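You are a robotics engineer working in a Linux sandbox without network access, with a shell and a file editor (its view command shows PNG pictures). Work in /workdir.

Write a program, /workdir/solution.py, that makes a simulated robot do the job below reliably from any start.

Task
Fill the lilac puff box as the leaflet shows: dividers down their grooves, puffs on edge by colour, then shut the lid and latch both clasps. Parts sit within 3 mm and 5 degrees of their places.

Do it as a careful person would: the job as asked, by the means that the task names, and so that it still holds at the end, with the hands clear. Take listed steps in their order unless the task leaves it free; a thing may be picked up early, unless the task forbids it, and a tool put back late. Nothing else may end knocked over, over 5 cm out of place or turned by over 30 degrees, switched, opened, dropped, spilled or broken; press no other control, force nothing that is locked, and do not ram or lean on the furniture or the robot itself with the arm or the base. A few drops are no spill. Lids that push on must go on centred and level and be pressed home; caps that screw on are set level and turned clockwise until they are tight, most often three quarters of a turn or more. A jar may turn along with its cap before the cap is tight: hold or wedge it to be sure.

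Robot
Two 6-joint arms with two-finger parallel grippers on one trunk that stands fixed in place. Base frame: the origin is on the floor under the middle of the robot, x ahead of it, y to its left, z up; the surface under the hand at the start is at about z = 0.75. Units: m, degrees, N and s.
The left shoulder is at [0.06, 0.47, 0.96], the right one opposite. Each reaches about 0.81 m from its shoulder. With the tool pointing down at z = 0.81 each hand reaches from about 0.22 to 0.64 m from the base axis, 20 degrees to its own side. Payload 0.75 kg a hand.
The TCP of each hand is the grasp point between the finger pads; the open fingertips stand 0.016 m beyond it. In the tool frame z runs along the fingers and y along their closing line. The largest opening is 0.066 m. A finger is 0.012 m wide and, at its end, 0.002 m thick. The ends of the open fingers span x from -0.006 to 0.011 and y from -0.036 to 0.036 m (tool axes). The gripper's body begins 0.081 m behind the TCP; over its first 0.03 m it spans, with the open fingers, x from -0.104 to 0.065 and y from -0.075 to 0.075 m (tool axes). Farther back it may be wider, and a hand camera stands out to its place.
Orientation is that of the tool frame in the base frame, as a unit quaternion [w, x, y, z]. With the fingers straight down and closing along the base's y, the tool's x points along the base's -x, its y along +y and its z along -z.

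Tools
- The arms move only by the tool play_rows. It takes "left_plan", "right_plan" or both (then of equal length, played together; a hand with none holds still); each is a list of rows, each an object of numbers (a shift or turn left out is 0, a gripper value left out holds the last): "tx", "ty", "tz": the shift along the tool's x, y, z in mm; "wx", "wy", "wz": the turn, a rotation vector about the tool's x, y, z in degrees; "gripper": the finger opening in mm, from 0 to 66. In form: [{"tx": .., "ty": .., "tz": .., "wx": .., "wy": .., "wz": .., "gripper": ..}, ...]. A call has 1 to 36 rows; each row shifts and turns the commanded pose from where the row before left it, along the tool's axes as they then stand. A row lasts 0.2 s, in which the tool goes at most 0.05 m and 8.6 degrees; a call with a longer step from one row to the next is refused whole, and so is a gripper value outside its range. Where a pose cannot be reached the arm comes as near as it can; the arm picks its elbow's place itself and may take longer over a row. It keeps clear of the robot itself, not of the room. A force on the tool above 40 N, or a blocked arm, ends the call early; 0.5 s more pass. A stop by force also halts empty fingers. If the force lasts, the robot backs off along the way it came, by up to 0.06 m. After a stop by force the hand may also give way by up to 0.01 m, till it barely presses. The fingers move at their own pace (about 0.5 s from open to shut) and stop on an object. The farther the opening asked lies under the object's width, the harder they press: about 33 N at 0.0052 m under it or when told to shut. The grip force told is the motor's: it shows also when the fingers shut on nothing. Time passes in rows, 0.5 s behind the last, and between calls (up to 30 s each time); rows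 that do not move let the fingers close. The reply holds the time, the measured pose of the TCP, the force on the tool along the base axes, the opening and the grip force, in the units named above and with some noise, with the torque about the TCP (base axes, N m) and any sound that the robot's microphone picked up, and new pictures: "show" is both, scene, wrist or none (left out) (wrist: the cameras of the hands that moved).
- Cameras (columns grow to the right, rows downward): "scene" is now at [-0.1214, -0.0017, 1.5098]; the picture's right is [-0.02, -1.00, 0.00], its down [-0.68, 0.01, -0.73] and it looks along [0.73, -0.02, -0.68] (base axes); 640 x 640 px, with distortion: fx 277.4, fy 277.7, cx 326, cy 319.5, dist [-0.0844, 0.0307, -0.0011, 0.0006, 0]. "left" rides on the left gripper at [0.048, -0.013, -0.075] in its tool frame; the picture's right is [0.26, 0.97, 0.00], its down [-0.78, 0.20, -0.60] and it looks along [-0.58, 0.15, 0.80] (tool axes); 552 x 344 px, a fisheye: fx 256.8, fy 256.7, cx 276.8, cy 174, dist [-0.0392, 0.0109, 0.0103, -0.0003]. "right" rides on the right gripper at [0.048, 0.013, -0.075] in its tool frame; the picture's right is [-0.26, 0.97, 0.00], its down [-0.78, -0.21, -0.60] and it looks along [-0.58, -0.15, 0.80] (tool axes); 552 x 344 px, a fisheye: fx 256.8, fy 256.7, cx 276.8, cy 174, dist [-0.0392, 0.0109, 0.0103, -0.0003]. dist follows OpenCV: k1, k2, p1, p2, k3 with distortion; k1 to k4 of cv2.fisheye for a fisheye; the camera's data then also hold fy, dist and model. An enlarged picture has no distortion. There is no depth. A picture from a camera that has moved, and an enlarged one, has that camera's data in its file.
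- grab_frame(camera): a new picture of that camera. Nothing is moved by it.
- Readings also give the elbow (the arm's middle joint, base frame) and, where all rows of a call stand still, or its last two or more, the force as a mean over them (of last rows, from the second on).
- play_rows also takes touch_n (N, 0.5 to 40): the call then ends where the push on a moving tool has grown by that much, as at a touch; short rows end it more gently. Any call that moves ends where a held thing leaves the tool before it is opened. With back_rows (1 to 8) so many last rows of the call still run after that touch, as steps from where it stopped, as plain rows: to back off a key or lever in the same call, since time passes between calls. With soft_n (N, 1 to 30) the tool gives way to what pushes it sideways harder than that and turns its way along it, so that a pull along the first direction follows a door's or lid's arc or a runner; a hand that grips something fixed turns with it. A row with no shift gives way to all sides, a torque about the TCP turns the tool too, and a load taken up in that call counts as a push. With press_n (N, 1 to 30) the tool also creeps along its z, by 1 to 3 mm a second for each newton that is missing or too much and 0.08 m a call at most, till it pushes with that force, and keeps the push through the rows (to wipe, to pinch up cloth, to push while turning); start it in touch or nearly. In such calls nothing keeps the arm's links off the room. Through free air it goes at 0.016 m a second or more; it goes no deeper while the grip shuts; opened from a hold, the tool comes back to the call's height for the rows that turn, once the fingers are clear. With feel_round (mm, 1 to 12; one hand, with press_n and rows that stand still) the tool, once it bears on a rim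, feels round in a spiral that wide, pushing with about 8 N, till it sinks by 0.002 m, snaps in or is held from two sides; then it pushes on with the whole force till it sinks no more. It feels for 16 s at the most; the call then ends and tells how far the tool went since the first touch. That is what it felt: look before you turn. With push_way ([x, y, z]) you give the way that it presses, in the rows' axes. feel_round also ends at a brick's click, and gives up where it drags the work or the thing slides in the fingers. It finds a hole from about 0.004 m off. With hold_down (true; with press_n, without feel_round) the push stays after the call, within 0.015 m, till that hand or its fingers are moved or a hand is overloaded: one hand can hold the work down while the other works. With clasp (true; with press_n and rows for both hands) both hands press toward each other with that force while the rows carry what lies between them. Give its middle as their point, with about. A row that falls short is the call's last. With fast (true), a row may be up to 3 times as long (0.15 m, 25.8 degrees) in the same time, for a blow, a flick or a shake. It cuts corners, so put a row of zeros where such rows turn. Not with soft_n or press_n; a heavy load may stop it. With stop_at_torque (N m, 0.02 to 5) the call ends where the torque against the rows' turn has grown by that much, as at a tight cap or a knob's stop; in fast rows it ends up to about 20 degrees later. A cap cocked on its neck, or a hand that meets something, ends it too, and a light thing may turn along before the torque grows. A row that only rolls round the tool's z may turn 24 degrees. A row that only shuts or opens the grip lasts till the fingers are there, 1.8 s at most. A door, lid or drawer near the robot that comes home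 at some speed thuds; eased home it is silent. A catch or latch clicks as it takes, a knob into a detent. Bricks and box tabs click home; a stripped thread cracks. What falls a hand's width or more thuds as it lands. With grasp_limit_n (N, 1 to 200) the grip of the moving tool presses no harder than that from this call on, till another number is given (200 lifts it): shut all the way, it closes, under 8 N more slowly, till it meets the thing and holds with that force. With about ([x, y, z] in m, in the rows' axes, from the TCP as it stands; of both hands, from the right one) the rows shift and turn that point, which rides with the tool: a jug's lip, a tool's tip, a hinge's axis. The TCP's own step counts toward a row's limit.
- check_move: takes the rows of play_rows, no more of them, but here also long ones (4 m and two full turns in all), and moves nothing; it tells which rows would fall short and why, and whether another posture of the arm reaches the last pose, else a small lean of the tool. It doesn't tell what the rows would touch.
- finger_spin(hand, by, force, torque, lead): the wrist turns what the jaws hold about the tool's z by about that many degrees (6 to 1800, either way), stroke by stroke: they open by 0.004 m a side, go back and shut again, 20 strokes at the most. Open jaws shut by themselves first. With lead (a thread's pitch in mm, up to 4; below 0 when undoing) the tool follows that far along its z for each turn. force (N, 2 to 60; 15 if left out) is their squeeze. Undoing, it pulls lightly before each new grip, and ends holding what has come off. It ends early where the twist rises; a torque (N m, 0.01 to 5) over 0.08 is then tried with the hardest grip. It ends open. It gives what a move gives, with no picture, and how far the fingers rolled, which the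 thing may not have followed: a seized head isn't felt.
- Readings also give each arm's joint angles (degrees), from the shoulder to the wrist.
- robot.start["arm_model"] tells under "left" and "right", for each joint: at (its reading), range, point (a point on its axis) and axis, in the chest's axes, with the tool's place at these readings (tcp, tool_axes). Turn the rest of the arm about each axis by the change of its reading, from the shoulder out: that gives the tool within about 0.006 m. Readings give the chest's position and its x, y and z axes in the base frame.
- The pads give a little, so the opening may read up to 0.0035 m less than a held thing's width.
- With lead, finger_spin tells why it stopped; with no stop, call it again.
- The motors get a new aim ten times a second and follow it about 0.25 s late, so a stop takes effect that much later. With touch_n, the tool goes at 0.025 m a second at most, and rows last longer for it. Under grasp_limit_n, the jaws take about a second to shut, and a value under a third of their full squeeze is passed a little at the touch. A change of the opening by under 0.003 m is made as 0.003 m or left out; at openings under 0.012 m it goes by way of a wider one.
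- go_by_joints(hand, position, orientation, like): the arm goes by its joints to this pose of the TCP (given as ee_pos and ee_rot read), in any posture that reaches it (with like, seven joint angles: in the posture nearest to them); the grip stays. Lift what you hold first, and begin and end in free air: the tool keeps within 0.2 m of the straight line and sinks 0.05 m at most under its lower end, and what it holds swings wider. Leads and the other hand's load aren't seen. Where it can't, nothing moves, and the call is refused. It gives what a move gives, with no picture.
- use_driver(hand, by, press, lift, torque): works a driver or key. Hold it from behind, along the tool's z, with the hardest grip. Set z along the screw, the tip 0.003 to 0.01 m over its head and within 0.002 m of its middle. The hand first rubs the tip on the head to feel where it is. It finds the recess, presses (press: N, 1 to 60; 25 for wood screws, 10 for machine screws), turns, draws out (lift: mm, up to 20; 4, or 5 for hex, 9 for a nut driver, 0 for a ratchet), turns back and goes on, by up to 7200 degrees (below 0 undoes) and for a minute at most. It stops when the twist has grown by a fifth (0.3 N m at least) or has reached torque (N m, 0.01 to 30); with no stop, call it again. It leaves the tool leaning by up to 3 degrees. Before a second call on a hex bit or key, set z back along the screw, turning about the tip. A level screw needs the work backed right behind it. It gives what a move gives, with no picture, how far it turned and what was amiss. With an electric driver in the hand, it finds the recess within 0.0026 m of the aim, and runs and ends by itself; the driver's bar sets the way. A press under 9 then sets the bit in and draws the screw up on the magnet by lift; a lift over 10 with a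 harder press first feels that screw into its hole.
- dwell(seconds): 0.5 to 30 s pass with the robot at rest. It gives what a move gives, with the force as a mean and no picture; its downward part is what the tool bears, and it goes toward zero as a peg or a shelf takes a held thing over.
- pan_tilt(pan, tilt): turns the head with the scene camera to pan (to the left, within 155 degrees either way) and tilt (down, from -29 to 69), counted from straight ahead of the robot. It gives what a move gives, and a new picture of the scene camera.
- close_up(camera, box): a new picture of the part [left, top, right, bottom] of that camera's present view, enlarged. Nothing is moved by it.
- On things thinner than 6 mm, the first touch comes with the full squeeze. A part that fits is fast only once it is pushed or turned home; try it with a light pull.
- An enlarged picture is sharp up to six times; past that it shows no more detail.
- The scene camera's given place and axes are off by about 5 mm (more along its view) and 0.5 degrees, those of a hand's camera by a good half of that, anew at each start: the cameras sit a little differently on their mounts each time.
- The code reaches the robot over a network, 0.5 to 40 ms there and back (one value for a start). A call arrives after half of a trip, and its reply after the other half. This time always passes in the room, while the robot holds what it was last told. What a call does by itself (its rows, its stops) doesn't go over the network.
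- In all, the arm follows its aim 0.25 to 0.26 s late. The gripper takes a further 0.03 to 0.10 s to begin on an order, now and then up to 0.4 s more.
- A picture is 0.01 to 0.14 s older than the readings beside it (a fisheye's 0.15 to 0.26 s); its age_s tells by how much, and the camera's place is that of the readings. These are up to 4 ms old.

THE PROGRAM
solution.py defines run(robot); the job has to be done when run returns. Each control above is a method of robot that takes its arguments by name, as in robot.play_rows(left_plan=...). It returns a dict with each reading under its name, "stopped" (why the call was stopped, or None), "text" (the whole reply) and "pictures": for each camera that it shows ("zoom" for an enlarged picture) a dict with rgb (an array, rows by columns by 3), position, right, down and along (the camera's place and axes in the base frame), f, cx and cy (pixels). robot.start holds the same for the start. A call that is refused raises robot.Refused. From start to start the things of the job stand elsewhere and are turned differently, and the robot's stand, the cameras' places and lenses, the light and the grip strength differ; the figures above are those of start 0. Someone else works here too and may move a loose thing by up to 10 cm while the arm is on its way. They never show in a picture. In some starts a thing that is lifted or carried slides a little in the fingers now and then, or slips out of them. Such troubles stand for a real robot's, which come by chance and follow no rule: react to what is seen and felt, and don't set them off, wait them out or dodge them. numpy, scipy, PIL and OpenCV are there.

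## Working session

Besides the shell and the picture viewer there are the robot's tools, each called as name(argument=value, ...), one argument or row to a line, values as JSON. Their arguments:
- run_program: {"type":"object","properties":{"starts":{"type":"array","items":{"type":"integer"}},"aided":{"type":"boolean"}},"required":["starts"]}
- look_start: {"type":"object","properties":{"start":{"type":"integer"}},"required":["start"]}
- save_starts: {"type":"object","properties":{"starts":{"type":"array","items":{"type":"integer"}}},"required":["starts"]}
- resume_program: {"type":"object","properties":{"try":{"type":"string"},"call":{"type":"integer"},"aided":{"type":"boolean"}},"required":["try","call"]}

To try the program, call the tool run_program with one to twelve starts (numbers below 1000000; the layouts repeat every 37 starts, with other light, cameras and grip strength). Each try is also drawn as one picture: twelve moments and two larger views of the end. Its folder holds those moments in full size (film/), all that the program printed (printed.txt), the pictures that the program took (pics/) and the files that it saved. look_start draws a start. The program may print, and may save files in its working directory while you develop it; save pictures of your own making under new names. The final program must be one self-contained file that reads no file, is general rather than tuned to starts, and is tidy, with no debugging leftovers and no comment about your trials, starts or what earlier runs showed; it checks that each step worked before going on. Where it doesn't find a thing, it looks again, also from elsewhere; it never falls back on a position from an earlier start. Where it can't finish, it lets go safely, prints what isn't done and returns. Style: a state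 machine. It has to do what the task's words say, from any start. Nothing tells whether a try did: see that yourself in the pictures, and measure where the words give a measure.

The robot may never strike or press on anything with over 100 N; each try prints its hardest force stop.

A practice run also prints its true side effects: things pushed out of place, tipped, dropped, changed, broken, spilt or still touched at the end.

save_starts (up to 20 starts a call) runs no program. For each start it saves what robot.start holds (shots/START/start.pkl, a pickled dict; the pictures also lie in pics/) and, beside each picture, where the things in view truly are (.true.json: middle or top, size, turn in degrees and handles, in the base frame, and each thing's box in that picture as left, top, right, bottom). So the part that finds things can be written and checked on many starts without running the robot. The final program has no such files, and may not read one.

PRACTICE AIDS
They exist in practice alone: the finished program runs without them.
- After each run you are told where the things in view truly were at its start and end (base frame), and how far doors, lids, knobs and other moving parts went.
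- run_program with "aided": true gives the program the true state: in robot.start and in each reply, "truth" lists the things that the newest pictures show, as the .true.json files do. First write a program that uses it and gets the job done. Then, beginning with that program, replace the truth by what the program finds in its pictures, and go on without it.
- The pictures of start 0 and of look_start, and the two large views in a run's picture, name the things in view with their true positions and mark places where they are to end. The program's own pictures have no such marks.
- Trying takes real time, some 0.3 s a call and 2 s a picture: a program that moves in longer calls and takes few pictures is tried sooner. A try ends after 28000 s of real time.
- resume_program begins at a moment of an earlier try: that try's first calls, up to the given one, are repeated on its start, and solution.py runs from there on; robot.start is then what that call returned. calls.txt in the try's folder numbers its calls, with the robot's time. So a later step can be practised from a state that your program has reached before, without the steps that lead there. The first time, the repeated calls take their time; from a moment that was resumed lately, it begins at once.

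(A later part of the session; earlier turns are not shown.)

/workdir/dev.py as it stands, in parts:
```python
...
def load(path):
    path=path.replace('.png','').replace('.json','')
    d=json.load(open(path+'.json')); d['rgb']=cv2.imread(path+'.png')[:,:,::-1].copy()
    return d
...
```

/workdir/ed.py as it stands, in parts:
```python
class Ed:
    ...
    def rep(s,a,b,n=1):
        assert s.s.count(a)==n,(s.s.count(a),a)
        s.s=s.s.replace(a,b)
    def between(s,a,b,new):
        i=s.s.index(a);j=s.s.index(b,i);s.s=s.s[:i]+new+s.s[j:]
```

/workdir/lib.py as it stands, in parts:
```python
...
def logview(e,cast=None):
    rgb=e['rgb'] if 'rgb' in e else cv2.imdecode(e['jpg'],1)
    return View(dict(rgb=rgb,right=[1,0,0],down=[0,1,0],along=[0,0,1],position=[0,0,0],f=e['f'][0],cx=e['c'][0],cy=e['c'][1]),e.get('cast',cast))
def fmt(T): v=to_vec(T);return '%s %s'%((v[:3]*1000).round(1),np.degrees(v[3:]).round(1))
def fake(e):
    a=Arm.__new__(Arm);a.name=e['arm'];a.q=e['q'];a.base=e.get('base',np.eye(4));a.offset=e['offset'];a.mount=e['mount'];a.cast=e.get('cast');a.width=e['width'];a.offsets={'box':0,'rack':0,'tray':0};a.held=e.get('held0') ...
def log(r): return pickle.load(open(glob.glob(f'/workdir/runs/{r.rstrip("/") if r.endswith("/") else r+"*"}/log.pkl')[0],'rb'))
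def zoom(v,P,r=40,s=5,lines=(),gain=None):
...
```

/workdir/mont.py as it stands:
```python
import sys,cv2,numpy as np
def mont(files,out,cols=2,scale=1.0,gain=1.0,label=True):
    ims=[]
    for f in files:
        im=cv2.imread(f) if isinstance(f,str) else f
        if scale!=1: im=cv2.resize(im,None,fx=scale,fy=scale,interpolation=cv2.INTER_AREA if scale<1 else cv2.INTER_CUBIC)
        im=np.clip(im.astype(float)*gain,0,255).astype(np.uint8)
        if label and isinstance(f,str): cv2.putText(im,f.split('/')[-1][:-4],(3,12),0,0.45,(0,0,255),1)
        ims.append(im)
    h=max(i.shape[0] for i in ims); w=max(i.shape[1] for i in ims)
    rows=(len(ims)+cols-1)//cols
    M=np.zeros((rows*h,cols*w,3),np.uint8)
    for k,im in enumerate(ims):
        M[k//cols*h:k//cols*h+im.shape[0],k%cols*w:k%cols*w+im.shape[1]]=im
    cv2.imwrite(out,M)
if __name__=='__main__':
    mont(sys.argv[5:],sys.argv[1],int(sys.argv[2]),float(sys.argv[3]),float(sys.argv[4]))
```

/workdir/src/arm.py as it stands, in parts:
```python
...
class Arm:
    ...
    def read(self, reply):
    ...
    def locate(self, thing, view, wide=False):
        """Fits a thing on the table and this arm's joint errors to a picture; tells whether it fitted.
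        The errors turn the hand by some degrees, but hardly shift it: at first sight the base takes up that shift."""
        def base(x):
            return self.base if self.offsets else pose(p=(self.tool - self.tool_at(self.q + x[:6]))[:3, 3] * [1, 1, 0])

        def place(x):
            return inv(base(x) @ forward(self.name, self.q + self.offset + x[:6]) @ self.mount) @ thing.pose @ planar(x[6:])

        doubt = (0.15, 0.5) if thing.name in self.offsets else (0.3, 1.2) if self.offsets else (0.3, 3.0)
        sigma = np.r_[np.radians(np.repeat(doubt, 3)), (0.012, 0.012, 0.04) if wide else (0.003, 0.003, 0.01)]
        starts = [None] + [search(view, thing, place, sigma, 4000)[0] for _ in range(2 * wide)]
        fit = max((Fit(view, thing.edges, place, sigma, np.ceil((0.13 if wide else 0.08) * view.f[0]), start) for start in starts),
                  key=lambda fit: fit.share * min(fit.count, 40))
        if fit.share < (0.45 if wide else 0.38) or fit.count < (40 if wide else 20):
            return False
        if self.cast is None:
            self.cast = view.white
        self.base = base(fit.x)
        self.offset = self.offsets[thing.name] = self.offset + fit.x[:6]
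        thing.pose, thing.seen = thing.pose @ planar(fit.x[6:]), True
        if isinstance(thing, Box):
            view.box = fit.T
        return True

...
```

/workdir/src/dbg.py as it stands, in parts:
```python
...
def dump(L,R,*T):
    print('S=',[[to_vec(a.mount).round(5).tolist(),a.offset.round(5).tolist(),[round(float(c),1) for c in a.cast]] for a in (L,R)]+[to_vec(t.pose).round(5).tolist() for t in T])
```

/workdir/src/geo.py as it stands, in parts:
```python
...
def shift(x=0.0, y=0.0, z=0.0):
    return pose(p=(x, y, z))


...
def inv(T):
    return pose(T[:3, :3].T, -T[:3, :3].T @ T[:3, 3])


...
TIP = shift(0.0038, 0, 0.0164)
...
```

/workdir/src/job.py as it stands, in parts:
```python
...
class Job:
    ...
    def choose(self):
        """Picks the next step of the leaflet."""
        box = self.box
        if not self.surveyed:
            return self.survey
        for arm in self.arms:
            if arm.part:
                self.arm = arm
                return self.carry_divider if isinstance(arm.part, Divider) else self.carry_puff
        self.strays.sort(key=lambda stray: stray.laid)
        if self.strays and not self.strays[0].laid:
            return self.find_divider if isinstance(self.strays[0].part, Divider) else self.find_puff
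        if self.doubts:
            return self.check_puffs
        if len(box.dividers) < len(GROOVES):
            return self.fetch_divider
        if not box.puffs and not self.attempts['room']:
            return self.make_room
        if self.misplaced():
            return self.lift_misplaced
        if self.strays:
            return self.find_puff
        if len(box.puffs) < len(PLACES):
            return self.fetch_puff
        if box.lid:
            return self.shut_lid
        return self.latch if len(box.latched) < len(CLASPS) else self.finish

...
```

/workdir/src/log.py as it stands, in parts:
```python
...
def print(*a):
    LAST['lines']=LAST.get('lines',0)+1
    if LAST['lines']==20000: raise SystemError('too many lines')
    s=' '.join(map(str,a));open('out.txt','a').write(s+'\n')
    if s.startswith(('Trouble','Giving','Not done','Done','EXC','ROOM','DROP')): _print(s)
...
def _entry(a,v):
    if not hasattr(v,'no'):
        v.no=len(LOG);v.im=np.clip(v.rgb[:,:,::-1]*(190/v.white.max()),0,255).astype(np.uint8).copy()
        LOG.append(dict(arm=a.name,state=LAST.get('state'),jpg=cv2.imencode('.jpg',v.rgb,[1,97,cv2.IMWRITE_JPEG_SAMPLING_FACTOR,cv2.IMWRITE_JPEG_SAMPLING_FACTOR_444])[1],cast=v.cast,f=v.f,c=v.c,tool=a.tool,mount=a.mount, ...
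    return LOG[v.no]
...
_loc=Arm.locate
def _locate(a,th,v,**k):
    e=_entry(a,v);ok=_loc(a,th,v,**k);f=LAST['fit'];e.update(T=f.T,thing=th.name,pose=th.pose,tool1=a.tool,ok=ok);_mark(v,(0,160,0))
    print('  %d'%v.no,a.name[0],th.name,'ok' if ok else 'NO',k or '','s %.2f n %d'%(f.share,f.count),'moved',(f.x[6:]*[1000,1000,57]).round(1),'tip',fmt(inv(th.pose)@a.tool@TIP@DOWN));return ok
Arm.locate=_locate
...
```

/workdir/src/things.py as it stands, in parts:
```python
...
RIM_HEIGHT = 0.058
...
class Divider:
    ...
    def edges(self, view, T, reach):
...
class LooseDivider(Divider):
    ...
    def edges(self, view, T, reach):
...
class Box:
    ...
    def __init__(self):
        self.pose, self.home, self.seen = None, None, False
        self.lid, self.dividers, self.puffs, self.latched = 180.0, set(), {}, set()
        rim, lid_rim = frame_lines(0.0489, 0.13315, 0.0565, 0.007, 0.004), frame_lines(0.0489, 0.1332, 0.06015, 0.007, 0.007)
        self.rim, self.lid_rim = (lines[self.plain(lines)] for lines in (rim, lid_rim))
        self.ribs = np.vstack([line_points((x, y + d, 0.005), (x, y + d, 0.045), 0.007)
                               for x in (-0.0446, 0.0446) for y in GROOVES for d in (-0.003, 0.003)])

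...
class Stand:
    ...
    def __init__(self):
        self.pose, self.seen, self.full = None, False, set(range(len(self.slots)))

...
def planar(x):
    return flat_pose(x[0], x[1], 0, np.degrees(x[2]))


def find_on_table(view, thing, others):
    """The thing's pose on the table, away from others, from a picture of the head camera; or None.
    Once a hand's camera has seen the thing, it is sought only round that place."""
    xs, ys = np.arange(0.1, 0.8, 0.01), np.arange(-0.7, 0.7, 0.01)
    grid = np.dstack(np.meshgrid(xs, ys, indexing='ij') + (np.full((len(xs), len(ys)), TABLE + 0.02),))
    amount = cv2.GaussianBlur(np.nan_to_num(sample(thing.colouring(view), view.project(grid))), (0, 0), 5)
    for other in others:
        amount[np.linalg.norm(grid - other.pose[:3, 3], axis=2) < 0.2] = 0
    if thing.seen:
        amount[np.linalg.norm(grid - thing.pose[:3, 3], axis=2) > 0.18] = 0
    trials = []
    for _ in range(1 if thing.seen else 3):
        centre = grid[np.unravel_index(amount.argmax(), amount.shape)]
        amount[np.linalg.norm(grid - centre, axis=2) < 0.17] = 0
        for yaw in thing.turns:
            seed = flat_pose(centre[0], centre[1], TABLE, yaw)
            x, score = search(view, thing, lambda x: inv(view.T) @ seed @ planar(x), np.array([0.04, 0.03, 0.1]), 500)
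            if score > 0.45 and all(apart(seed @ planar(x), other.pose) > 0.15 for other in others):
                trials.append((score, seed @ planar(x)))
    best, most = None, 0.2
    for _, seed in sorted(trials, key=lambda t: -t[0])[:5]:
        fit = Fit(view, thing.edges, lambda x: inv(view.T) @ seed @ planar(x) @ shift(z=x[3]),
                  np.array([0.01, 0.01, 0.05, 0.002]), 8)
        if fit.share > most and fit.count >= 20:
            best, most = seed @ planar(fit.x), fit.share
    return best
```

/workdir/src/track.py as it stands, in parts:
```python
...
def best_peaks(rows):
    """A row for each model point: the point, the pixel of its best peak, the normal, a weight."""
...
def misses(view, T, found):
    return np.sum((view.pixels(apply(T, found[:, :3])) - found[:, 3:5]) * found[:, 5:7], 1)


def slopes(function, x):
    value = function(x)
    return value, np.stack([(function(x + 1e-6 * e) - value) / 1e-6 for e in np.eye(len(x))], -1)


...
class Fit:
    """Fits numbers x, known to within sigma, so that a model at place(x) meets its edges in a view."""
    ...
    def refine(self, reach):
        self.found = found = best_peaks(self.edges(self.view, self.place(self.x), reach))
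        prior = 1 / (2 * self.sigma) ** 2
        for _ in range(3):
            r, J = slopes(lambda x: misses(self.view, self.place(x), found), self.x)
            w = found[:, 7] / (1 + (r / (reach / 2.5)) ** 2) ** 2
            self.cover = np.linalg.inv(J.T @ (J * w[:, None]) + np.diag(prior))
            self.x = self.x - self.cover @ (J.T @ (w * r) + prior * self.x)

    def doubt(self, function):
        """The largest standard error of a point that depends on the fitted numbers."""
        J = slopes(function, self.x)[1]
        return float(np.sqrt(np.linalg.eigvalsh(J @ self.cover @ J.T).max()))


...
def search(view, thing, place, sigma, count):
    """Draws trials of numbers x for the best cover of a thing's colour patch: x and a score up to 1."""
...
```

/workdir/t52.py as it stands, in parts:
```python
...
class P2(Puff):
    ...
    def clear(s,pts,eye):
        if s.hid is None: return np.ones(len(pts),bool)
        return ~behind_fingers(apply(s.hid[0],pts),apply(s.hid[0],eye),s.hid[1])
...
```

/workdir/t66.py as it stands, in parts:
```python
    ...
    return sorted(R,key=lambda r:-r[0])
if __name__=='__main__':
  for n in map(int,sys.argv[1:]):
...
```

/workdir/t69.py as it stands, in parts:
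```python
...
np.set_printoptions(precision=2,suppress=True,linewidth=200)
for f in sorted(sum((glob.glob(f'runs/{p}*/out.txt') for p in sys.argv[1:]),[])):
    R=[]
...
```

```bash
cd /workdir && nproc && cat > t70.py <<'E'
from lib import *
import sys,multiprocessing as mp
def one(d):
    out=[]
    for n,e in enumerate(pickle.load(open(d+'/log.pkl','rb'))):
        if e.get('thing')!='box' or not e.get('ok'): continue
        v=logview(e);b=Box();b.dividers=e['dividers'];b.lid=e['lid'];T=e['T']
        f=best_peaks(b.edges(v,T,2.5));met=(np.abs(misses(v,T,f))<1)&(f[:,7]>0)
        x,y,z=f[:,:3].T
        div=(abs(z-RIM_HEIGHT)<1e-6)&(abs(x)<0.04)&(abs(y)<0.1);end=abs(y)>0.129
        out.append((d.split('/')[-1],n,e['state'],e['lid'],met.mean(),met[div].sum(),div.sum(),met[end].sum(),end.sum(),met[~div&~end].sum(),(~div&~end).sum()))
    return out
if __name__=='__main__':
    ds=sorted(sum((glob.glob(f'/workdir/runs/{p}*') for p in sys.argv[1:]),[]))
    R=sum(mp.Pool(4).map(one,ds),[]);pickle.dump(R,open('/tmp/t70.pkl','wb'))
E
time OMP_NUM_THREADS=1 python t70.py 049 052 2>/dev/null; python - <<'E'
import pickle,numpy as np
R=pickle.load(open('/tmp/t70.pkl','rb'));print(len(R))
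A=np.array([r[4:] for r in R],float)
cross=(A[:,1]+A[:,3])/np.maximum(A[:,2]+A[:,4],1);print('cross pct',np.percentile(cross,[0.5,1,2,5,25,50]).round(2))
for i in np.argsort(cross)[:30]: print(R[i][:4],np.round(A[i],2),round(cross[i],2))
E
```

```text
2
2408
cross pct [0.   0.14 0.3  0.47 0.68 0.8 ]
('049_start202', 7, 'check_divider', 180.0) [ 0.66  0.    5.    0.    0.   49.   69.  ] 0.0
('049_start282', 14, 'seat_divider', 180.0) [ 0.78  0.    5.    0.    0.   72.   87.  ] 0.0
('049_start215', 6, 'seat_divider', 180.0) [ 0.76  0.    0.    0.    0.   47.   62.  ] 0.0
('049_start215', 19, 'seat_divider', 180.0) [ 0.83  0.    0.    0.    0.   65.   78.  ] 0.0
('049_start215', 22, 'seat_divider', 180.0) [ 0.73  0.    0.    0.    0.   49.   67.  ] 0.0
('052_start0', 23, 'seat_divider', 180.0) [ 0.73  0.    6.    0.    0.   54.   68.  ] 0.0
('049_start215', 42, 'seat_divider', 180.0) [ 0.78  0.    8.    0.    0.   83.   98.  ] 0.0
('049_start215', 37, 'seat_divider', 180.0) [ 0.65  0.    6.    0.    0.   45.   63.  ] 0.0
('049_start34', 12, 'seat_divider', 180.0) [ 0.67  0.    5.    0.    2.   45.   60.  ] 0.0
('052_start24', 23, 'seat_divider', 180.0) [ 0.6  0.   8.   0.   0.  59.  91. ] 0.0
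('049_start34', 18, 'seat_divider', 180.0) [ 0.61  0.    6.    0.    0.   53.   81.  ] 0.0
('049_start298', 26, 'seat_divider', 180.0) [ 0.75  0.    8.    0.    0.   77.   95.  ] 0.0
('049_start227', 23, 'seat_divider', 180.0) [ 0.75  0.    7.    0.    0.   72.   89.  ] 0.0
('049_start227', 18, 'seat_divider', 180.0) [ 0.62  0.    6.    0.    0.   48.   71.  ] 0.0
('052_start21', 25, 'seat_divider', 180.0) [ 0.56  0.    6.    0.    0.   45.   75.  ] 0.0
('052_start13', 136, 'find_puff', 180.0) [  0.58   1.    22.     0.    33.    90.   103.  ] 0.02
('052_start24', 174, 'shut_lid', 180.0) [ 0.48  3.   28.    0.   39.   61.   66.  ] 0.04
('052_start13', 155, 'find_puff', 180.0) [  0.69   2.    19.     0.    16.    95.   105.  ] 0.06
('052_start19', 194, 'latch', 0) [  0.62   1.    28.     3.    39.   105.   108.  ] 0.06
('049_start202', 203, 'shut_lid', 180.0) [ 0.4  2.  16.   0.  16.  47.  89. ] 0.06
('052_start13', 156, 'find_puff', 180.0) [ 0.68  2.   18.    0.    0.   55.   66.  ] 0.11
('049_start242', 23, 'seat_divider', 180.0) [  0.76   0.     7.     1.     1.    87.   108.  ] 0.12
('052_start13', 153, 'lift_misplaced', 180.0) [ 0.45  3.   23.    0.    0.   51.   97.  ] 0.13
('052_start19', 193, 'latch', 0) [ 0.56  3.   20.    1.   10.   54.   73.  ] 0.13
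('052_start0', 111, 'pick_puff', 180.0) [ 0.45  6.   19.    0.   25.   46.   72.  ] 0.14
('052_start13', 144, 'check_puffs', 180.0) [ 0.51  6.   22.    0.   21.   62.   90.  ] 0.14
('049_start227', 17, 'seat_divider', 180.0) [  0.76   0.     6.     1.     1.    90.   113.  ] 0.14
('052_start21', 17, 'seat_divider', 180.0) [ 0.68  0.    5.    1.    2.   44.   59.  ] 0.14
('049_start36', 18, 'seat_divider', 180.0) [ 0.66  0.    6.    1.    1.   62.   89.  ] 0.14
('052_start0', 16, 'seat_divider', 180.0) [  0.75   0.     5.     2.     8.    84.   101.  ] 0.15
real	1m0.337s
user	1m44.367s
sys	0m1.734s
```

```bash
cd /workdir && cat > t70.py <<'E'
from lib import *
import sys,re,multiprocessing as mp
def one(d):
    out=[];wide={int(m[1]) for m in re.finditer(r"^  (\d+) \w \w+ ok \{'wide",open(d+'/out.txt').read(),re.M)}
    for n,e in enumerate(pickle.load(open(d+'/log.pkl','rb'))):
        if e.get('thing')!='box' or not e.get('ok'): continue
        v=logview(e);b=Box();b.dividers=e['dividers'];b.lid=e['lid'];T=e['T']
        f=best_peaks(b.edges(v,T,2.5));met=(np.abs(misses(v,T,f))<1)&(f[:,7]>0)
        J=slopes(lambda x:misses(v,T@shift(*x),f),np.zeros(2))[1];ac=abs(J[:,1])>abs(J[:,0])
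        end=abs(f[:,1])>0.129
        out.append((d.split('/')[-1],n,e['state'],e['lid'],n in wide,met.mean(),met[ac].sum(),ac.sum(),met[~ac].sum(),(~ac).sum(),met[end].sum(),end.sum()))
    return out
if __name__=='__main__':
    ds=sorted(sum((glob.glob(f'/workdir/runs/{p}*') for p in sys.argv[1:]),[]))
    R=sum(mp.Pool(2).map(one,ds),[]);pickle.dump(R,open('/tmp/t70.pkl','wb'))
E
OMP_NUM_THREADS=1 python t70.py 049 052 2>/dev/null; python - <<'E'
import pickle,numpy as np
np.set_printoptions(suppress=True,linewidth=200)
R=pickle.load(open('/tmp/t70.pkl','rb'));print(len(R))
A=np.array([r[5:] for r in R],float);W=np.array([r[4] for r in R])
weak=np.minimum((A[:,1]+2)/(A[:,2]+4),(A[:,3]+2)/(A[:,4]+4))
for w,k in((0,24),(1,12)):
    print('wide',w,(W==w).sum(),np.percentile(weak[W==w],[0.5,1,2,5,25,50]).round(2))
    for i in [i for i in np.argsort(weak) if W[i]==w][:k]: print(*R[i][:4],np.round(A[i],2),round(weak[i],2))
E
```

```text
2408
wide 0 2291 [0.22 0.25 0.32 0.4  0.52 0.6 ]
052_start13 136 find_puff 180.0 [  0.58   1.    55.    90.   103.     0.    33.  ] 0.05
049_start202 203 shut_lid 180.0 [ 0.4  2.  55.  47.  66.   0.  16. ] 0.07
052_start19 194 latch 0 [  0.62   3.    60.   106.   115.     3.    39.  ] 0.08
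052_start13 155 find_puff 180.0 [  0.69   2.    35.    95.   105.     0.    16.  ] 0.1
052_start13 153 lift_misplaced 180.0 [ 0.45  4.   51.   50.   69.    0.    0.  ] 0.11
052_start13 144 check_puffs 180.0 [ 0.51  6.   65.   62.   68.    0.   21.  ] 0.12
052_start13 154 lift_misplaced 180.0 [ 0.64  3.   28.   43.   44.    0.    3.  ] 0.16
052_start0 112 pick_puff 180.0 [ 0.42  9.   66.   39.   49.    2.   25.  ] 0.16
052_start13 156 find_puff 180.0 [ 0.68  2.   18.   55.   66.    0.    0.  ] 0.18
052_start0 111 pick_puff 180.0 [ 0.45 12.   67.   40.   49.    0.   25.  ] 0.2
052_start0 109 find_puff 180.0 [  0.52  15.    78.    82.   108.     0.    50.  ] 0.21
052_start0 106 drop_puff 180.0 [ 0.45  9.   47.   32.   45.    0.   16.  ] 0.22
052_start21 18 check_divider 180.0 [ 0.53  5.   28.   37.   51.    0.    2.  ] 0.22
049_start242 6 seat_divider 180.0 [ 0.49 29.   41.    5.   28.   20.   21.  ] 0.22
049_start34 13 check_divider 180.0 [ 0.6  5.  28.  47.  59.   0.   0. ] 0.22
052_start24 177 shut_lid 180.0 [ 0.43  9.   46.   32.   49.    9.    9.  ] 0.22
049_start215 28 seat_divider 180.0 [ 0.45 12.   58.   33.   43.    5.   10.  ] 0.23
049_start282 21 seat_divider 180.0 [ 0.51  9.   44.   43.   57.    0.    1.  ] 0.23
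052_start24 19 check_divider 180.0 [ 0.62  4.   22.   34.   39.    1.    1.  ] 0.23
049_start36 145 seat_puff 180.0 [ 0.7  8.  39.  77.  82.   0.   1. ] 0.23
049_start33 64 drop_puff 180.0 [ 0.56  5.   26.   32.   40.    0.    0.  ] 0.23
049_start23 307 drop_puff 180.0 [ 0.38 13.   20.    7.   33.    2.    2.  ] 0.24
052_start0 110 find_puff 180.0 [ 0.58 11.   49.   62.   77.    0.   30.  ] 0.25
049_start23 197 pick_stray 180.0 [ 0.63 11.   47.   59.   64.    0.    0.  ] 0.25
wide 1 117 [0.12 0.17 0.27 0.45 0.6  0.75]
052_start24 174 shut_lid 180.0 [ 0.48  3.   67.   61.   66.    0.   39.  ] 0.07
052_start19 193 latch 0 [ 0.56  3.   28.   55.   75.    1.   10.  ] 0.16
052_start0 104 seat_puff 180.0 [ 0.47 19.   78.   58.   85.    0.   52.  ] 0.26
052_start24 179 latch 0 [ 0.5 22.  75.  49.  68.  24.  58. ] 0.3
049_start202 208 latch 0 [  0.59  25.    81.   104.   137.    21.    59.  ] 0.32
052_start24 176 shut_lid 180.0 [ 0.61 32.   77.   73.   96.   32.   48.  ] 0.42
049_start25 199 latch 0 [  0.76  30.    66.   126.   140.    17.    44.  ] 0.46
049_start33 188 latch 0 [  0.79  30.    62.   134.   146.    18.    41.  ] 0.48
052_start7 357 latch 0 [  0.75  31.    61.   118.   137.    19.    36.  ] 0.51
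049_start34 218 latch 0 [  0.81  31.    61.   121.   126.    15.    37.  ] 0.51
049_start36 181 latch 0 [  0.78  34.    66.   125.   137.    16.    43.  ] 0.51
049_start227 165 seat_puff 180.0 [ 0.71 36.   37.   27.   52.   14.   15.  ] 0.52
```

```bash
cd /workdir && python mont.py v/m.jpg 3 0.7 1 runs/049_start202/d203.jpg runs/049_start202/d208.jpg runs/052_start24/d174.jpg runs/052_start24/d179.jpg runs/052_start19/d193.jpg runs/052_start0/d104.jpg; grep -n "^  20[0-9] \|STATE shut\|STATE latch\|Trouble\|front" runs/049_start202/out.txt | tail -22 | cut -c1-150
```

```text
531:  200    held ok s 0.74 n 56 by [ 0.3 -0.  -0.5] [ 0.1 -0.   0.1] at [   0.1 -117.6   37.1] [ 0.2 -0.3  0.2]
532:  201 r box ok  s 0.86 n 36 moved [1.  0.1 0.1] tip [  -2.9 -118.3   56.4] [ 0.5 -6.7  0.6]
533:  201    held ok s 0.79 n 60 by [0.1 0.  0.3] [-0.1 -0.   0.1] at [  -0.3 -118.3   36.5] [-0.1 -0.5  0.2]
535:  202 r box ok  s 0.62 n 51 moved [-0.5  1.9  0. ] tip [  -3.  -120.2   90. ] [ 0.8 -6.8  0.3]
536:  202    spot blue puff s 0.78 n 60 [ 0.5  0.1 -0.6] [0.4 0.  0.1]
538:  202    spot blue puff s 0.83 n 64 [ 0.  -0.5 -0.4] [ 1.9 -0.   0.7]
540:STATE shut_lid call 825 t 1163 goal 11
543:  203 l box ok  s 0.40 n 48 moved [ 0.5 -0.9  0. ] tip [ 29.1  90.9 123.3] [-0.1 -4.2 -0.4]
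544:  204 l box ok  s 0.48 n 56 moved [ -1.6 -11.5  -0.8] tip [122.3 173.9  62.1] [-30.1 -53.4 -56.6]
546:STATE latch call 845 t 1199 goal 11
549:  205 l box ok {'wide': True} s 0.85 n 163 moved [  5.  -18.4  -3.9] tip [-50.9  90.  131.9] [  6.7 -22.4 -87. ]
550:    front 0.07348949168287565
552:  206 l box ok  s 0.91 n 159 moved [-1.5  1.3  0.2] tip [-35.6  77.5  85.4] [  6.2 -21.9 -90.2]
566:STATE latch call 864 t 1225 goal 11
569:  207 l box ok {'wide': True} s 0.83 n 155 moved [11.5 -7.4 -1. ] tip [-50.3  81.2 128.3] [  7.1 -21.6 -89. ]
570:    front 0.06231313685340893
571:STATE latch call 869 t 1230 goal 11
574:  208 r box ok {'wide': True} s 0.62 n 135 moved [ 0.2 17.   1.1] tip [-41.6 -97.7 128.3] [ -7.2 -21.6  89.4]
575:    front 0.07481182527158434
577:  209 r box ok  s 0.81 n 155 moved [-2.3 -9.   0.5] tip [-34.2 -74.   82.5] [ -7.3 -20.2  90.2]
591:STATE latch call 889 t 1262 goal 11
595:    front 0.062052810236335104
```

View /workdir/v/m.jpg

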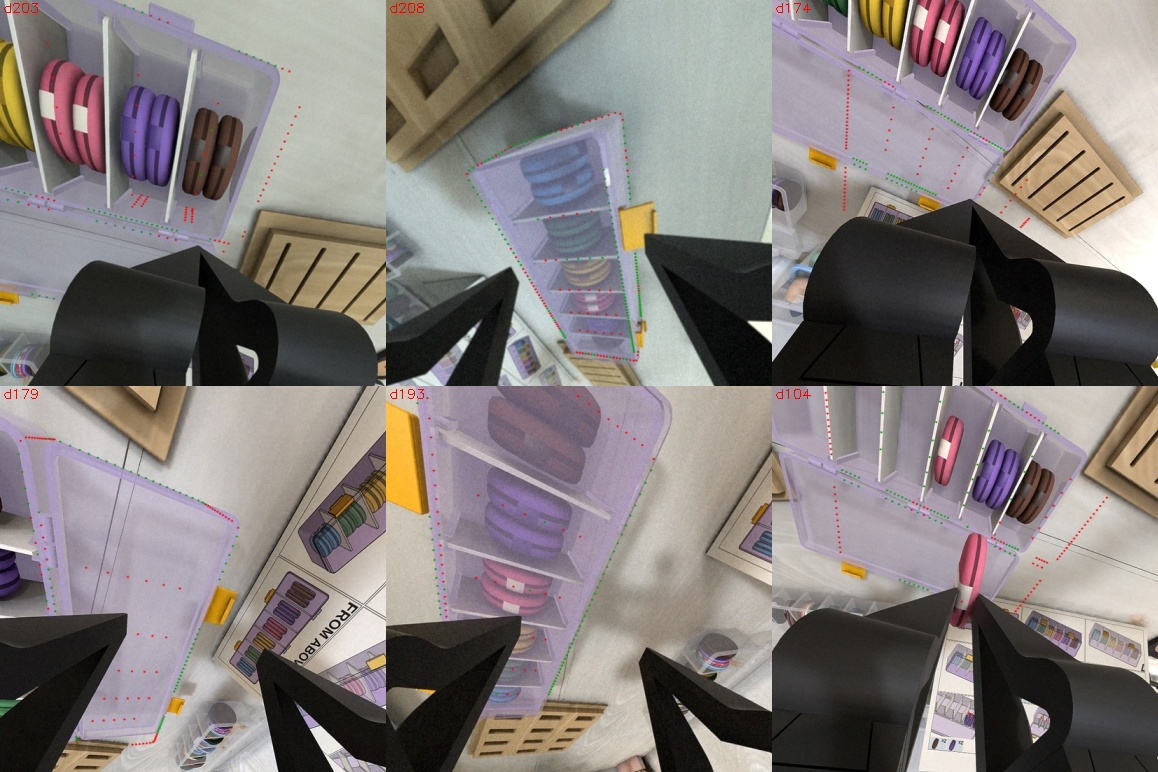

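```bash
cd /workdir && cp -r src old/src_052 && grep -n "\.seen" src/{things,arm,job,log,p13}.py | cut -c1-140; python - <<'E'
from ed import Ed
with Ed('track') as e:
    e.rep('''            r, J = slopes(lambda x: misses(self.view, self.place(x), found), self.x)
            w = found[:, 7] / (1 + (r / (reach / 2.5)) ** 2) ** 2
            self.cover = np.linalg.inv(J.T @ (J * w[:, None]) + np.diag(prior))
            self.x = self.x - self.cover @ (J.T @ (w * r) + prior * self.x)

    def doubt(self, function):
        """The largest standard error of a point that depends on the fitted numbers."""
        J = slopes(function, self.x)[1]
        return float(np.sqrt(np.linalg.eigvalsh(J @ self.cover @ J.T).max()))
''','''            r, J = slopes(lambda x: misses(self.view, self.place(x), found), self.x)
            w = found[:, 7] / (1 + (r / (reach / 2.5)) ** 2) ** 2
            self.x = self.x - np.linalg.solve(J.T @ (J * w[:, None]) + np.diag(prior), J.T @ (w * r) + prior * self.x)
        self.J = J

    def backing(self, i, j):
        """The share of the edges that are met, among those that tell number i or those that tell j, whichever is less."""
        first = np.abs(self.J[:, i]) > np.abs(self.J[:, j])
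        return min((self.met[group].sum() + 2) / (group.sum() + 4) for group in (first, ~first))
''')
with Ed('arm') as e:
    e.between('''        doubt = (0.15, 0.5) if thing.name''','''        if self.cast is None:''','''        wide = wide or thing.viewer != self.name
        doubt = (0.15, 0.5) if thing.name in self.offsets else (0.3, 1.2) if self.offsets else (0.3, 3.0)
        sigma = np.r_[np.radians(np.repeat(doubt, 3)), (0.012, 0.012, 0.04) if wide else (0.003, 0.003, 0.01)]
        reach = np.ceil((0.13 if wide else 0.08) * view.f[0])
        fit = Fit(view, thing.edges, place, sigma, reach)
        for spread in (1, 1, 2, 2, 3, 3, 4, 4) * wide:
            if spread > 1 and fit.backing(6, 7) > 0.55:
                break
            start = search(view, thing, place, sigma * np.repeat((1, spread), (6, 3)), 4000)[0]
            fit = max(fit, Fit(view, thing.edges, place, sigma, reach, start), key=lambda f: (f.share + f.backing(6, 7)) * min(f.count, 40))
        if np.any(np.array([fit.share, fit.backing(6, 7), fit.count]) < ((0.45, 0.35, 40) if wide else (0.38, 0.2, 20))):
            return False
''')
    e.rep("thing.pose, thing.seen = thing.pose @ planar(fit.x[6:]), True","thing.pose, thing.viewer = thing.pose @ planar(fit.x[6:]), self.name")
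with Ed('things') as e:
    e.rep("self.pose, self.home, self.seen = None, None, False","self.pose = self.home = self.viewer = None")
    e.rep("self.pose, self.seen, self.full = None, False, set","self.pose, self.viewer, self.full = None, None, set")
    e.rep("    if thing.seen:","    if thing.viewer:")
    e.rep("1 if thing.seen else 3","1 if thing.viewer else 3")
with Ed('p13') as e: e.rep("thing.seen","thing.viewer")
with Ed('log') as e:
    e.rep("e=_entry(a,v);ok=_loc(a,th,v,**k);f=LAST['fit'];","e=_entry(a,v);LAST['fits']=[];ok=_loc(a,th,v,**k);F=LAST.pop('fits');f=LAST['fit']=max(F,key=lambda f:(f.share+f.backing(6,7))*min(f.count,40));")
    e.rep("k or '','s %.2f n %d'%(f.share,f.count),'moved'","'W%d'%len(F) if len(F)>1 else '','s %.2f n %d b %.2f'%(f.share,f.count,f.backing(6,7)),'moved'")
E
cat ed.py; sed -n '/def locate/,/def inspect/p' src/arm.py; grep -n "\.cover" src/*.py | cut -c1-100
```

```text
src/things.py:391:        self.pose, self.home, self.seen = None, None, False
src/things.py:491:        self.pose, self.seen, self.full = None, False, set(range(len(self.slots)))
src/things.py:559:    if thing.seen:
src/things.py:562:    for _ in range(1 if thing.seen else 3):
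src/arm.py:326:        thing.pose, thing.seen = thing.pose @ planar(fit.x[6:]), True
src/p13.py:7:    if thing.seen and LAST['jumps'][key]<1 and rng.random()<JUMP_P.get(LAST['state'],0):
class Ed:
    def __init__(s,p): s.p='/workdir/src/%s.py'%p;s.s=open(s.p).read()
    def __enter__(s): return s
    def __exit__(s,t,*a):
        if t is None: open(s.p,'w').write(s.s)
    def rep(s,a,b,n=1):
        assert s.s.count(a)==n,(s.s.count(a),a)
        s.s=s.s.replace(a,b)
    def between(s,a,b,new):
        i=s.s.index(a);j=s.s.index(b,i);s.s=s.s[:i]+new+s.s[j:]
    def locate(self, thing, view, wide=False):
        """Fits a thing on the table and this arm's joint errors to a picture; tells whether it fitted.
        The errors turn the hand by some degrees, but hardly shift it: at first sight the base takes up that shift."""
        def base(x):
            return self.base if self.offsets else pose(p=(self.tool - self.tool_at(self.q + x[:6]))[:3, 3] * [1, 1, 0])

        def place(x):
            return inv(base(x) @ forward(self.name, self.q + self.offset + x[:6]) @ self.mount) @ thing.pose @ planar(x[6:])

        wide = wide or thing.viewer != self.name
        doubt = (0.15, 0.5) if thing.name in self.offsets else (0.3, 1.2) if self.offsets else (0.3, 3.0)
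        sigma = np.r_[np.radians(np.repeat(doubt, 3)), (0.012, 0.012, 0.04) if wide else (0.003, 0.003, 0.01)]
        reach = np.ceil((0.13 if wide else 0.08) * view.f[0])
        fit = Fit(view, thing.edges, place, sigma, reach)
        for spread in (1, 1, 2, 2, 3, 3, 4, 4) * wide:
            if spread > 1 and fit.backing(6, 7) > 0.55:
                break
            start = search(view, thing, place, sigma * np.repeat((1, spread), (6, 3)), 4000)[0]
            fit = max(fit, Fit(view, thing.edges, place, sigma, reach, start), key=lambda f: (f.share + f.backing(6, 7)) * min(f.count, 40))
        if np.any(np.array([fit.share, fit.backing(6, 7), fit.count]) < ((0.45, 0.35, 40) if wide else (0.38, 0.2, 20))):
            return False
        if self.cast is None:
            self.cast = view.white
        self.base = base(fit.x)
        self.offset = self.offsets[thing.name] = self.offset + fit.x[:6]
        thing.pose, thing.viewer = thing.pose @ planar(fit.x[6:]), self.name
        if isinstance(thing, Box):
            view.box = fit.T
        return True

    def inspect(self, view):
src/arm.py:246:                part.narrow, part.squash, part.covering = 1.0, self.width / (2 * PUFF
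src/job.py:650:        puff.covering = (giver.held @ form(puff, np.zeros(7)), giver.width) if giver.
src/things.py:239:        self.colour, self.name, self.covering = colour, colour + ' puff', None
src/things.py:243:        if self.covering is None:
src/things.py:245:        held, opening = self.covering
```

```bash
cd /workdir && cat > t71.py <<'E'
from lib import *
import time
_F=Fit.__init__;FITS=[]
def _f(s,*a,**k): _F(s,*a,**k);FITS.append(s)
Fit.__init__=_f
def redo(e,wide=True):
    a=fake(e);b=Box();b.dividers=e['dividers'];b.lid=e['lid'];b.pose=e['poses']['box'];b.viewer=a.name;v=logview(e);FITS.clear();t=time.time()
    ok=a.locate(b,v,wide);f=max(FITS,key=lambda f:(f.share+f.backing(6,7))*min(f.count,40))
    return ok,len(FITS),round(f.share,2),round(float(f.backing(6,7)),2),f.count,fmt(inv(e['T'])@f.T),'%.1fs'%(time.time()-t)
if __name__=='__main__':
  for r,ns in(('049_start202/',(203,208)),('052_start24/',(174,176,177,179)),('052_start19/',(193,194)),('052_start0/',(104,109)),('052_start13/',(136,144,153,155))):
    L=log(r)
    for n in ns: print(r,n,L[n]['state'],*redo(L[n]))
  L=log('049_start23/');rng=np.random.default_rng(0);bad=0
  idx=[n for n,e in enumerate(L) if e.get('thing')=='box' and e['ok']]
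  for n in rng.choice(idx,50,False):
    o=redo(L[n]);d=np.linalg.norm(np.array(o[5].split(']')[0][1:].split(),float))
    if not o[0] or d>1.5 or o[1]>3: print(n,L[n]['state'],*o)
E
OMP_NUM_THREADS=1 python t71.py 2>&1 | grep -v Warn
```

```text
049_start202/ 203 shut_lid True 3 0.78 0.66 83 [  1.5 -16.1  -2.5] [ 1.  -0.8  0.4] 0.3s
049_start202/ 208 latch True 9 0.65 0.42 139 [-0.4  0.1  1.3] [0.7 0.  0.1] 1.2s
052_start24/ 174 shut_lid True 4 0.91 0.66 113 [-99.9 -89.4   4.6] [-0.5  1.1 -0.2] 0.5s
052_start24/ 176 shut_lid True 9 0.61 0.42 105 [ 0.2 -0.1 -0.2] [ 0.  -0.1  0. ] 1.3s
052_start24/ 177 shut_lid False 9 0.44 0.22 41 [-0.  -0.1  0.1] [-0. -0. -0.] 1.0s
052_start24/ 179 latch False 9 0.51 0.32 73 [ 1.   0.  -0.8] [ 0.4 -0.7  0.2] 1.1s
052_start19/ 193 latch True 5 0.79 0.73 77 [ 0.2 15.2 -0.2] [ 0.  -0.2  0. ] 0.5s
052_start19/ 194 latch True 3 0.89 0.75 158 [ 0.3 15.2 -0.3] [ 0.  -0.1 -0. ] 0.3s
052_start0/ 104 seat_puff True 4 0.94 0.85 143 [ -1.3 -45.1   2.3] [-1.2  0.7 -0.5] 0.5s
052_start0/ 109 find_puff True 3 0.87 0.66 148 [ -0.2 -45.    0.2] [ 0.   0.2 -0. ] 0.4s
052_start13/ 136 find_puff True 3 0.89 0.65 147 [ -0.1 -12.7   0.1] [0.2 0.1 0.1] 0.4s
052_start13/ 144 check_puffs True 3 0.81 0.55 95 [  0.6 -11.7  -0.8] [-0.3 -0.6  0. ] 0.4s
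052_start13/ 153 lift_misplaced True 9 0.62 0.53 77 [ 1.  10.2 -1.7] [ 0.1 -0.8 -0. ] 1.1s
052_start13/ 155 find_puff True 3 0.94 0.8 137 [-0.  11.7  0.1] [ 0.5 -0.   0.1] 0.4s
11 seat_divider True 9 0.7 0.43 69 [-0.1  0.   0. ] [0. 0. 0.] 1.1s
298 drop_puff False 3 0.64 0.59 29 [-0. -0.  0.] [-0.   0.  -0.1] 0.3s
245 pick_stray True 9 0.84 0.48 74 [-0.  0.  0.] [-0.  0.  0.] 1.1s
336 drop_puff True 9 0.62 0.5 40 [ 0.  -0.1 -0.6] [0.5 0.  0.1] 1.0s
164 pick_stray True 9 0.75 0.53 97 [-0. -0.  0.] [ 0. -0.  0.] 1.2s
28 check_divider True 9 0.58 0.52 47 [ 0.  0. -0.] [0. 0. 0.] 1.0s
312 drop_puff False 3 0.74 0.66 37 [-0.1  0.  -0.1] [-0.   0.1  0. ] 0.3s
145 drop_puff False 9 0.59 0.52 32 [ 0. -0.  0.] [-0. -0.  0.] 1.1s
10 seat_divider True 9 0.7 0.48 106 [-0.1  0.1  0.2] [-0.1  0.1 -0. ] 1.2s
215 pick_stray True 9 0.72 0.36 84 [ 0.  0. -0.] [ 0. -0.  0.] 1.2s
258 check_puffs True 9 0.73 0.48 99 [-0.3 -1.   0.7] [0.4 0.3 0. ] 1.3s
197 pick_stray True 9 0.63 0.52 69 [ 1.2  0.1 -1.7] [ 0.9 -0.5  0.5] 1.2s
283 seat_puff True 9 0.7 0.48 98 [ 0.1 -0.  -0. ] [-0. -0. -0.] 1.4s
112 drop_puff False 9 0.58 0.47 33 [ 0.3 -0.  -0. ] [ 0.  -0.2  0. ] 1.1s
204 check_puffs True 9 0.72 0.54 102 [-0. -0. -0.] [0.1 0.1 0.1] 1.2s
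60 drop_puff False 3 0.68 0.57 27 [ 0. -0. -0.] [ 0.  -0.1 -0. ] 0.3s
12 seat_divider True 9 0.6 0.47 40 [-0.2  0.1 -0. ] [ 0.1 -0.   0.2] 1.1s
308 drop_puff False 3 0.63 0.61 33 [-0.  0.  0.] [ 0.  0. -0.] 0.3s
111 drop_puff False 9 0.56 0.49 35 [ 0.1  0.  -0. ] [-0.  -0.   0.1] 1.0s
64 drop_puff False 3 0.73 0.68 30 [-0.   0.  -0.1] [ 0.1 -0.1 -0.1] 0.3s
311 lift_misplaced False 3 0.65 0.62 35 [-0. -0. -0.] [-0.1  0.   0. ] 0.3s
241 drop_puff True 9 0.71 0.48 65 [ 0.  0. -0.] [ 0. -0.  0.] 1.3s
304 lift_misplaced False 9 0.55 0.47 36 [-0.  0.  0.] [0. 0. 0.] 1.2s
5 seat_divider True 9 0.72 0.49 68 [-0.1  0.   0.1] [ 0.  0. -0.] 1.1s
237 drop_puff False 3 0.71 0.65 29 [-0. -0. -0.] [-0.  0. -0.] 0.3s
184 drop_puff False 9 0.6 0.49 34 [ 0. -0.  0.] [-0. -0. -0.] 1.0s
```

```bash
cd /workdir && sed -n '486,506p;703,733p' runs/052_start7/out.txt | cut -c1-140
```

```text
    stray [-0.3 54.2 31. ] [-2.3  3.  -0.9] [ 0.01  1.   -0.04]
    reached [-0.7  1.4 -0.8] [-0.2 -0.2 -0. ]
    width 0.0447
  173    spot purple puff s 0.80 n 57 [ 0.2 -4.8  2.2] [0.3 0.1 0.3]
STATE pass_puff call 733 t 1079 goal 3
  174    held ok s 0.80 n 57 by [ 0.1 -0.4 -0.5] [ 0.1  0.  -0.1] at [  0.2  56.7 126.8] [-2.3  0.   0.3]
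  175    spot purple puff s 0.79 n 53 [ 6.4  5.4 -8.3] [ 0.6  0.  -0.7]
  176    spot purple puff s 0.86 n 57 [0.3 0.6 1.9] [-0.7 -0.  -0. ]
Trouble: the fingers shut on no purple puff in the hand-over
STATE regroup call 743 t 1099 goal 3
STATE survey call 747 t 1105 goal 3
  survey tray [ 418.  -326.4  750. ] [ 0.   0.  -2.4]
  survey box [402.2 -44.5 750. ] [  0.    0.  -12.5]
  survey rack [481.1 291.8 750. ] [ 0.   0.  -5.6]
STATE pass_puff call 751 t 1115 goal 3
  177    held ok s 0.92 n 49 by [-0.1  0.1  0.3] [15.3 -0.  -0.4] at [-270.9  552.4  255.8] [ 15.3  20.1 100.7]
  178    spot purple puff s 0.84 n 48 [ 2.6  1.3 -1.9] [ 0.5  0.  -2. ]
  179    spot purple puff s 0.84 n 47 [-0.5  0.   0.3] [-0.2  0.  -0.5]
  180    held ok s 0.69 n 52 by [ 0.1  0.2 -1. ] [-0.1 -0.  -0.8] at [-139.2  127.2  250.4] [70.2 49.4 42. ]
STATE check_puffs call 764 t 1146 goal 3
  181 l box ok  s 0.84 n 68 moved [ 1.2 -1.5 -0.1] tip [ -5.8 120.8 123.1] [ 1.1 -2.9  0. ]
    stray [-1.6 74.9 31. ] [ -15.    -1.6 -178.6] [ 0.02 -1.    0.02]
    reached [-0.5 -0.7 -0.7] [0.  0.1 0.1]
    width 0.0451
  245    spot purple puff s 0.70 n 51 [-0.1  0.7  1.5] [-0.2  0.   1.6]
STATE pass_puff call 1041 t 1535 goal 2
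  246    held ok s 0.71 n 52 by [-0.  -0.1 -0.2] [-0.   0.   0.2] at [ -4.3  75.7 124.2] [178.8  -1.8   4.7]
  247    spot purple puff s 0.87 n 47 [ 4.7 -1.3  2.6] [ 1.  -0.  -0.9]
  248    spot purple puff s 0.89 n 48 [ 2.1 -0.1  0.9] [ 0.2 -0.  -0.3]
Trouble: the fingers shut on no purple puff in the hand-over
STATE regroup call 1051 t 1553 goal 2
STATE survey call 1055 t 1558 goal 2
  survey tray [ 418.1 -326.5  750. ] [ 0.   0.  -2.4]
  survey box [400.1 -51.9 750. ] [  0.   0. -12.]
  survey rack [481.  291.8 750. ] [ 0.   0.  -5.5]
STATE pass_puff call 1060 t 1571 goal 2
  249    held ok s 0.87 n 52 by [0.2 0.1 0. ] [-1.9 -0.  -1.7] at [-276.8  561.4  252.2] [111.4 138.7   2.5]
  250    spot purple puff s 0.81 n 44 [-6.   2.2  2.4] [ 0.8  0.  -0. ]
  251    spot purple puff s 0.83 n 44 [-2.8  0.6  1.4] [-0.2  0.  -0.5]
Trouble: the fingers shut on no purple puff in the hand-over
STATE regroup call 1072 t 1597 goal 2
STATE survey call 1076 t 1602 goal 2
  survey tray [ 417.8 -326.2  750. ] [ 0.   0.  -2.4]
  survey box [399.4 -51.3 750. ] [  0.   0. -12.]
  survey rack [480.9 292.1 750. ] [ 0.   0.  -5.5]
STATE pass_puff call 1080 t 1615 goal 2
  252    held ok s 0.83 n 52 by [ 0.5 -0.5 -0.4] [-7.4 -0.   1.5] at [-275.3  561.2  247.3] [110.5 134.   11.2]
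  253    spot purple puff s 0.89 n 50 [-4.2  1.6  0. ] [ 0.4 -0.   1.3]
  254    spot purple puff s 0.84 n 46 [-2.1 -0.   1.5] [-0.3  0.  -0.5]
  255    held ok s 0.80 n 61 by [ 0.9  0.1 -1.2] [-0.7 -0.  -0.5] at [-74.   21.4 251. ] [58.3 55.8 42.5]
STATE check_puffs call 1093 t 1645 goal 2
  256 l box ok  s 0.78 n 80 moved [0.6 1.1 0. ] tip [ -1.2 118.1 122.5] [ 0.2 -4.  -0.1]
```

```bash
cd /workdir; sed -n '740,746p;1048,1052p;1069,1073p' runs/052_start7/calls.txt | cut -c1-260; python mont.py v/m.jpg 3 0.7 1 runs/052_start7/d176.jpg runs/052_start7/d248.jpg runs/052_start7/d251.jpg runs/052_start7/d179.jpg runs/052_start7/d254.jpg runs/052_start7/d177.jpg
```

```text
740 1096.3 s play_rows
741 1096.3 s close_up
742 1097.9 s play_rows
743 1099.1 s play_rows
744 1100.1 s dwell
745 1101.1 s dwell
746 1102.3 s play_rows
1048 1549.7 s play_rows
1049 1549.7 s close_up
1050 1551.5 s play_rows
1051 1552.6 s play_rows
1052 1553.7 s dwell
1069 1592.6 s play_rows
1070 1594.0 s play_rows
1071 1595.5 s play_rows
1072 1596.6 s play_rows
1073 1597.7 s dwell
```

View /workdir/v/m.jpg

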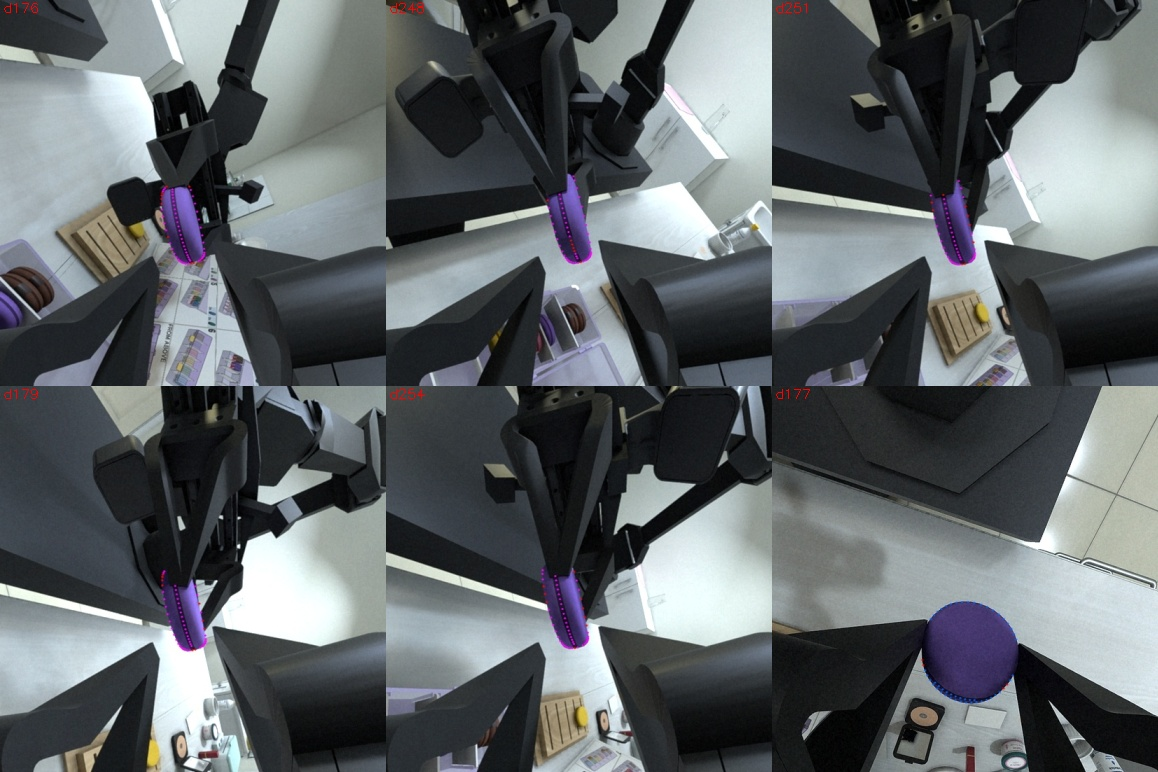

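```bash
cd /workdir && for r in $(ls runs | cut -d_ -f1 | sort -u | tail -14); do echo -n "$r: rim $(cat runs/${r}_*/out.txt 2>/dev/null| grep -c 'width 0.04') miss $(cat runs/${r}_*/out.txt 2>/dev/null| grep -c 'puff in the hand-over') | "; done; echo; python - <<'E'
import sys;sys.path.insert(0,'/workdir')
from lib import *
for r,ns in(('052_start7/',(180,255)),):
    L=log(r)
    for n,e in enumerate(L):
        if e['state']=='pass_puff' and e.get('held') is not None and e['width']<0.02 and L[n-3]['width']>0.04: print(n,fmt(inv(e['held'])@TIP),e['width'])
E
```

```text
034: rim 0 miss 0 | 035: rim 0 miss 0 | 036: rim 0 miss 0 | 037: rim 2 miss 0 | 038: rim 7 miss 0 | 039: rim 0 miss 0 | 040: rim 0 miss 0 | 041: rim 0 miss 0 | 042: rim 2 miss 0 | 048: rim 0 miss 0 | 049: rim 10 miss 1 | 050: rim 0 miss 0 | 051: rim 0 miss 0 | 052: rim 11 miss 3 | 
78 [-3.4  0.1 18.7] [ -0.3 175.9  -0. ] 0.0099
92 [-1.6 -0.6 15.5] [ -0.1 175.8  -0.4] 0.0099
163 [-0.   0.4 17.8] [ -0.1 179.9   2.4] 0.0099
180 [ 0.9 -0.2 19.5] [ -1.1 163.9   0.4] 0.0099
199 [ 0.4 -0.1 17.7] [  -0.2 -179.9    1.1] 0.0099
255 [-0.3 -0.3 19.8] [ -0.5 159.8   1. ] 0.0099
274 [-0.3 -0.  19. ] [  0.  179.1   2.1] 0.0099
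297 [ 0.  -0.3 15.2] [  0.5 176.   -3. ] 0.0099
```

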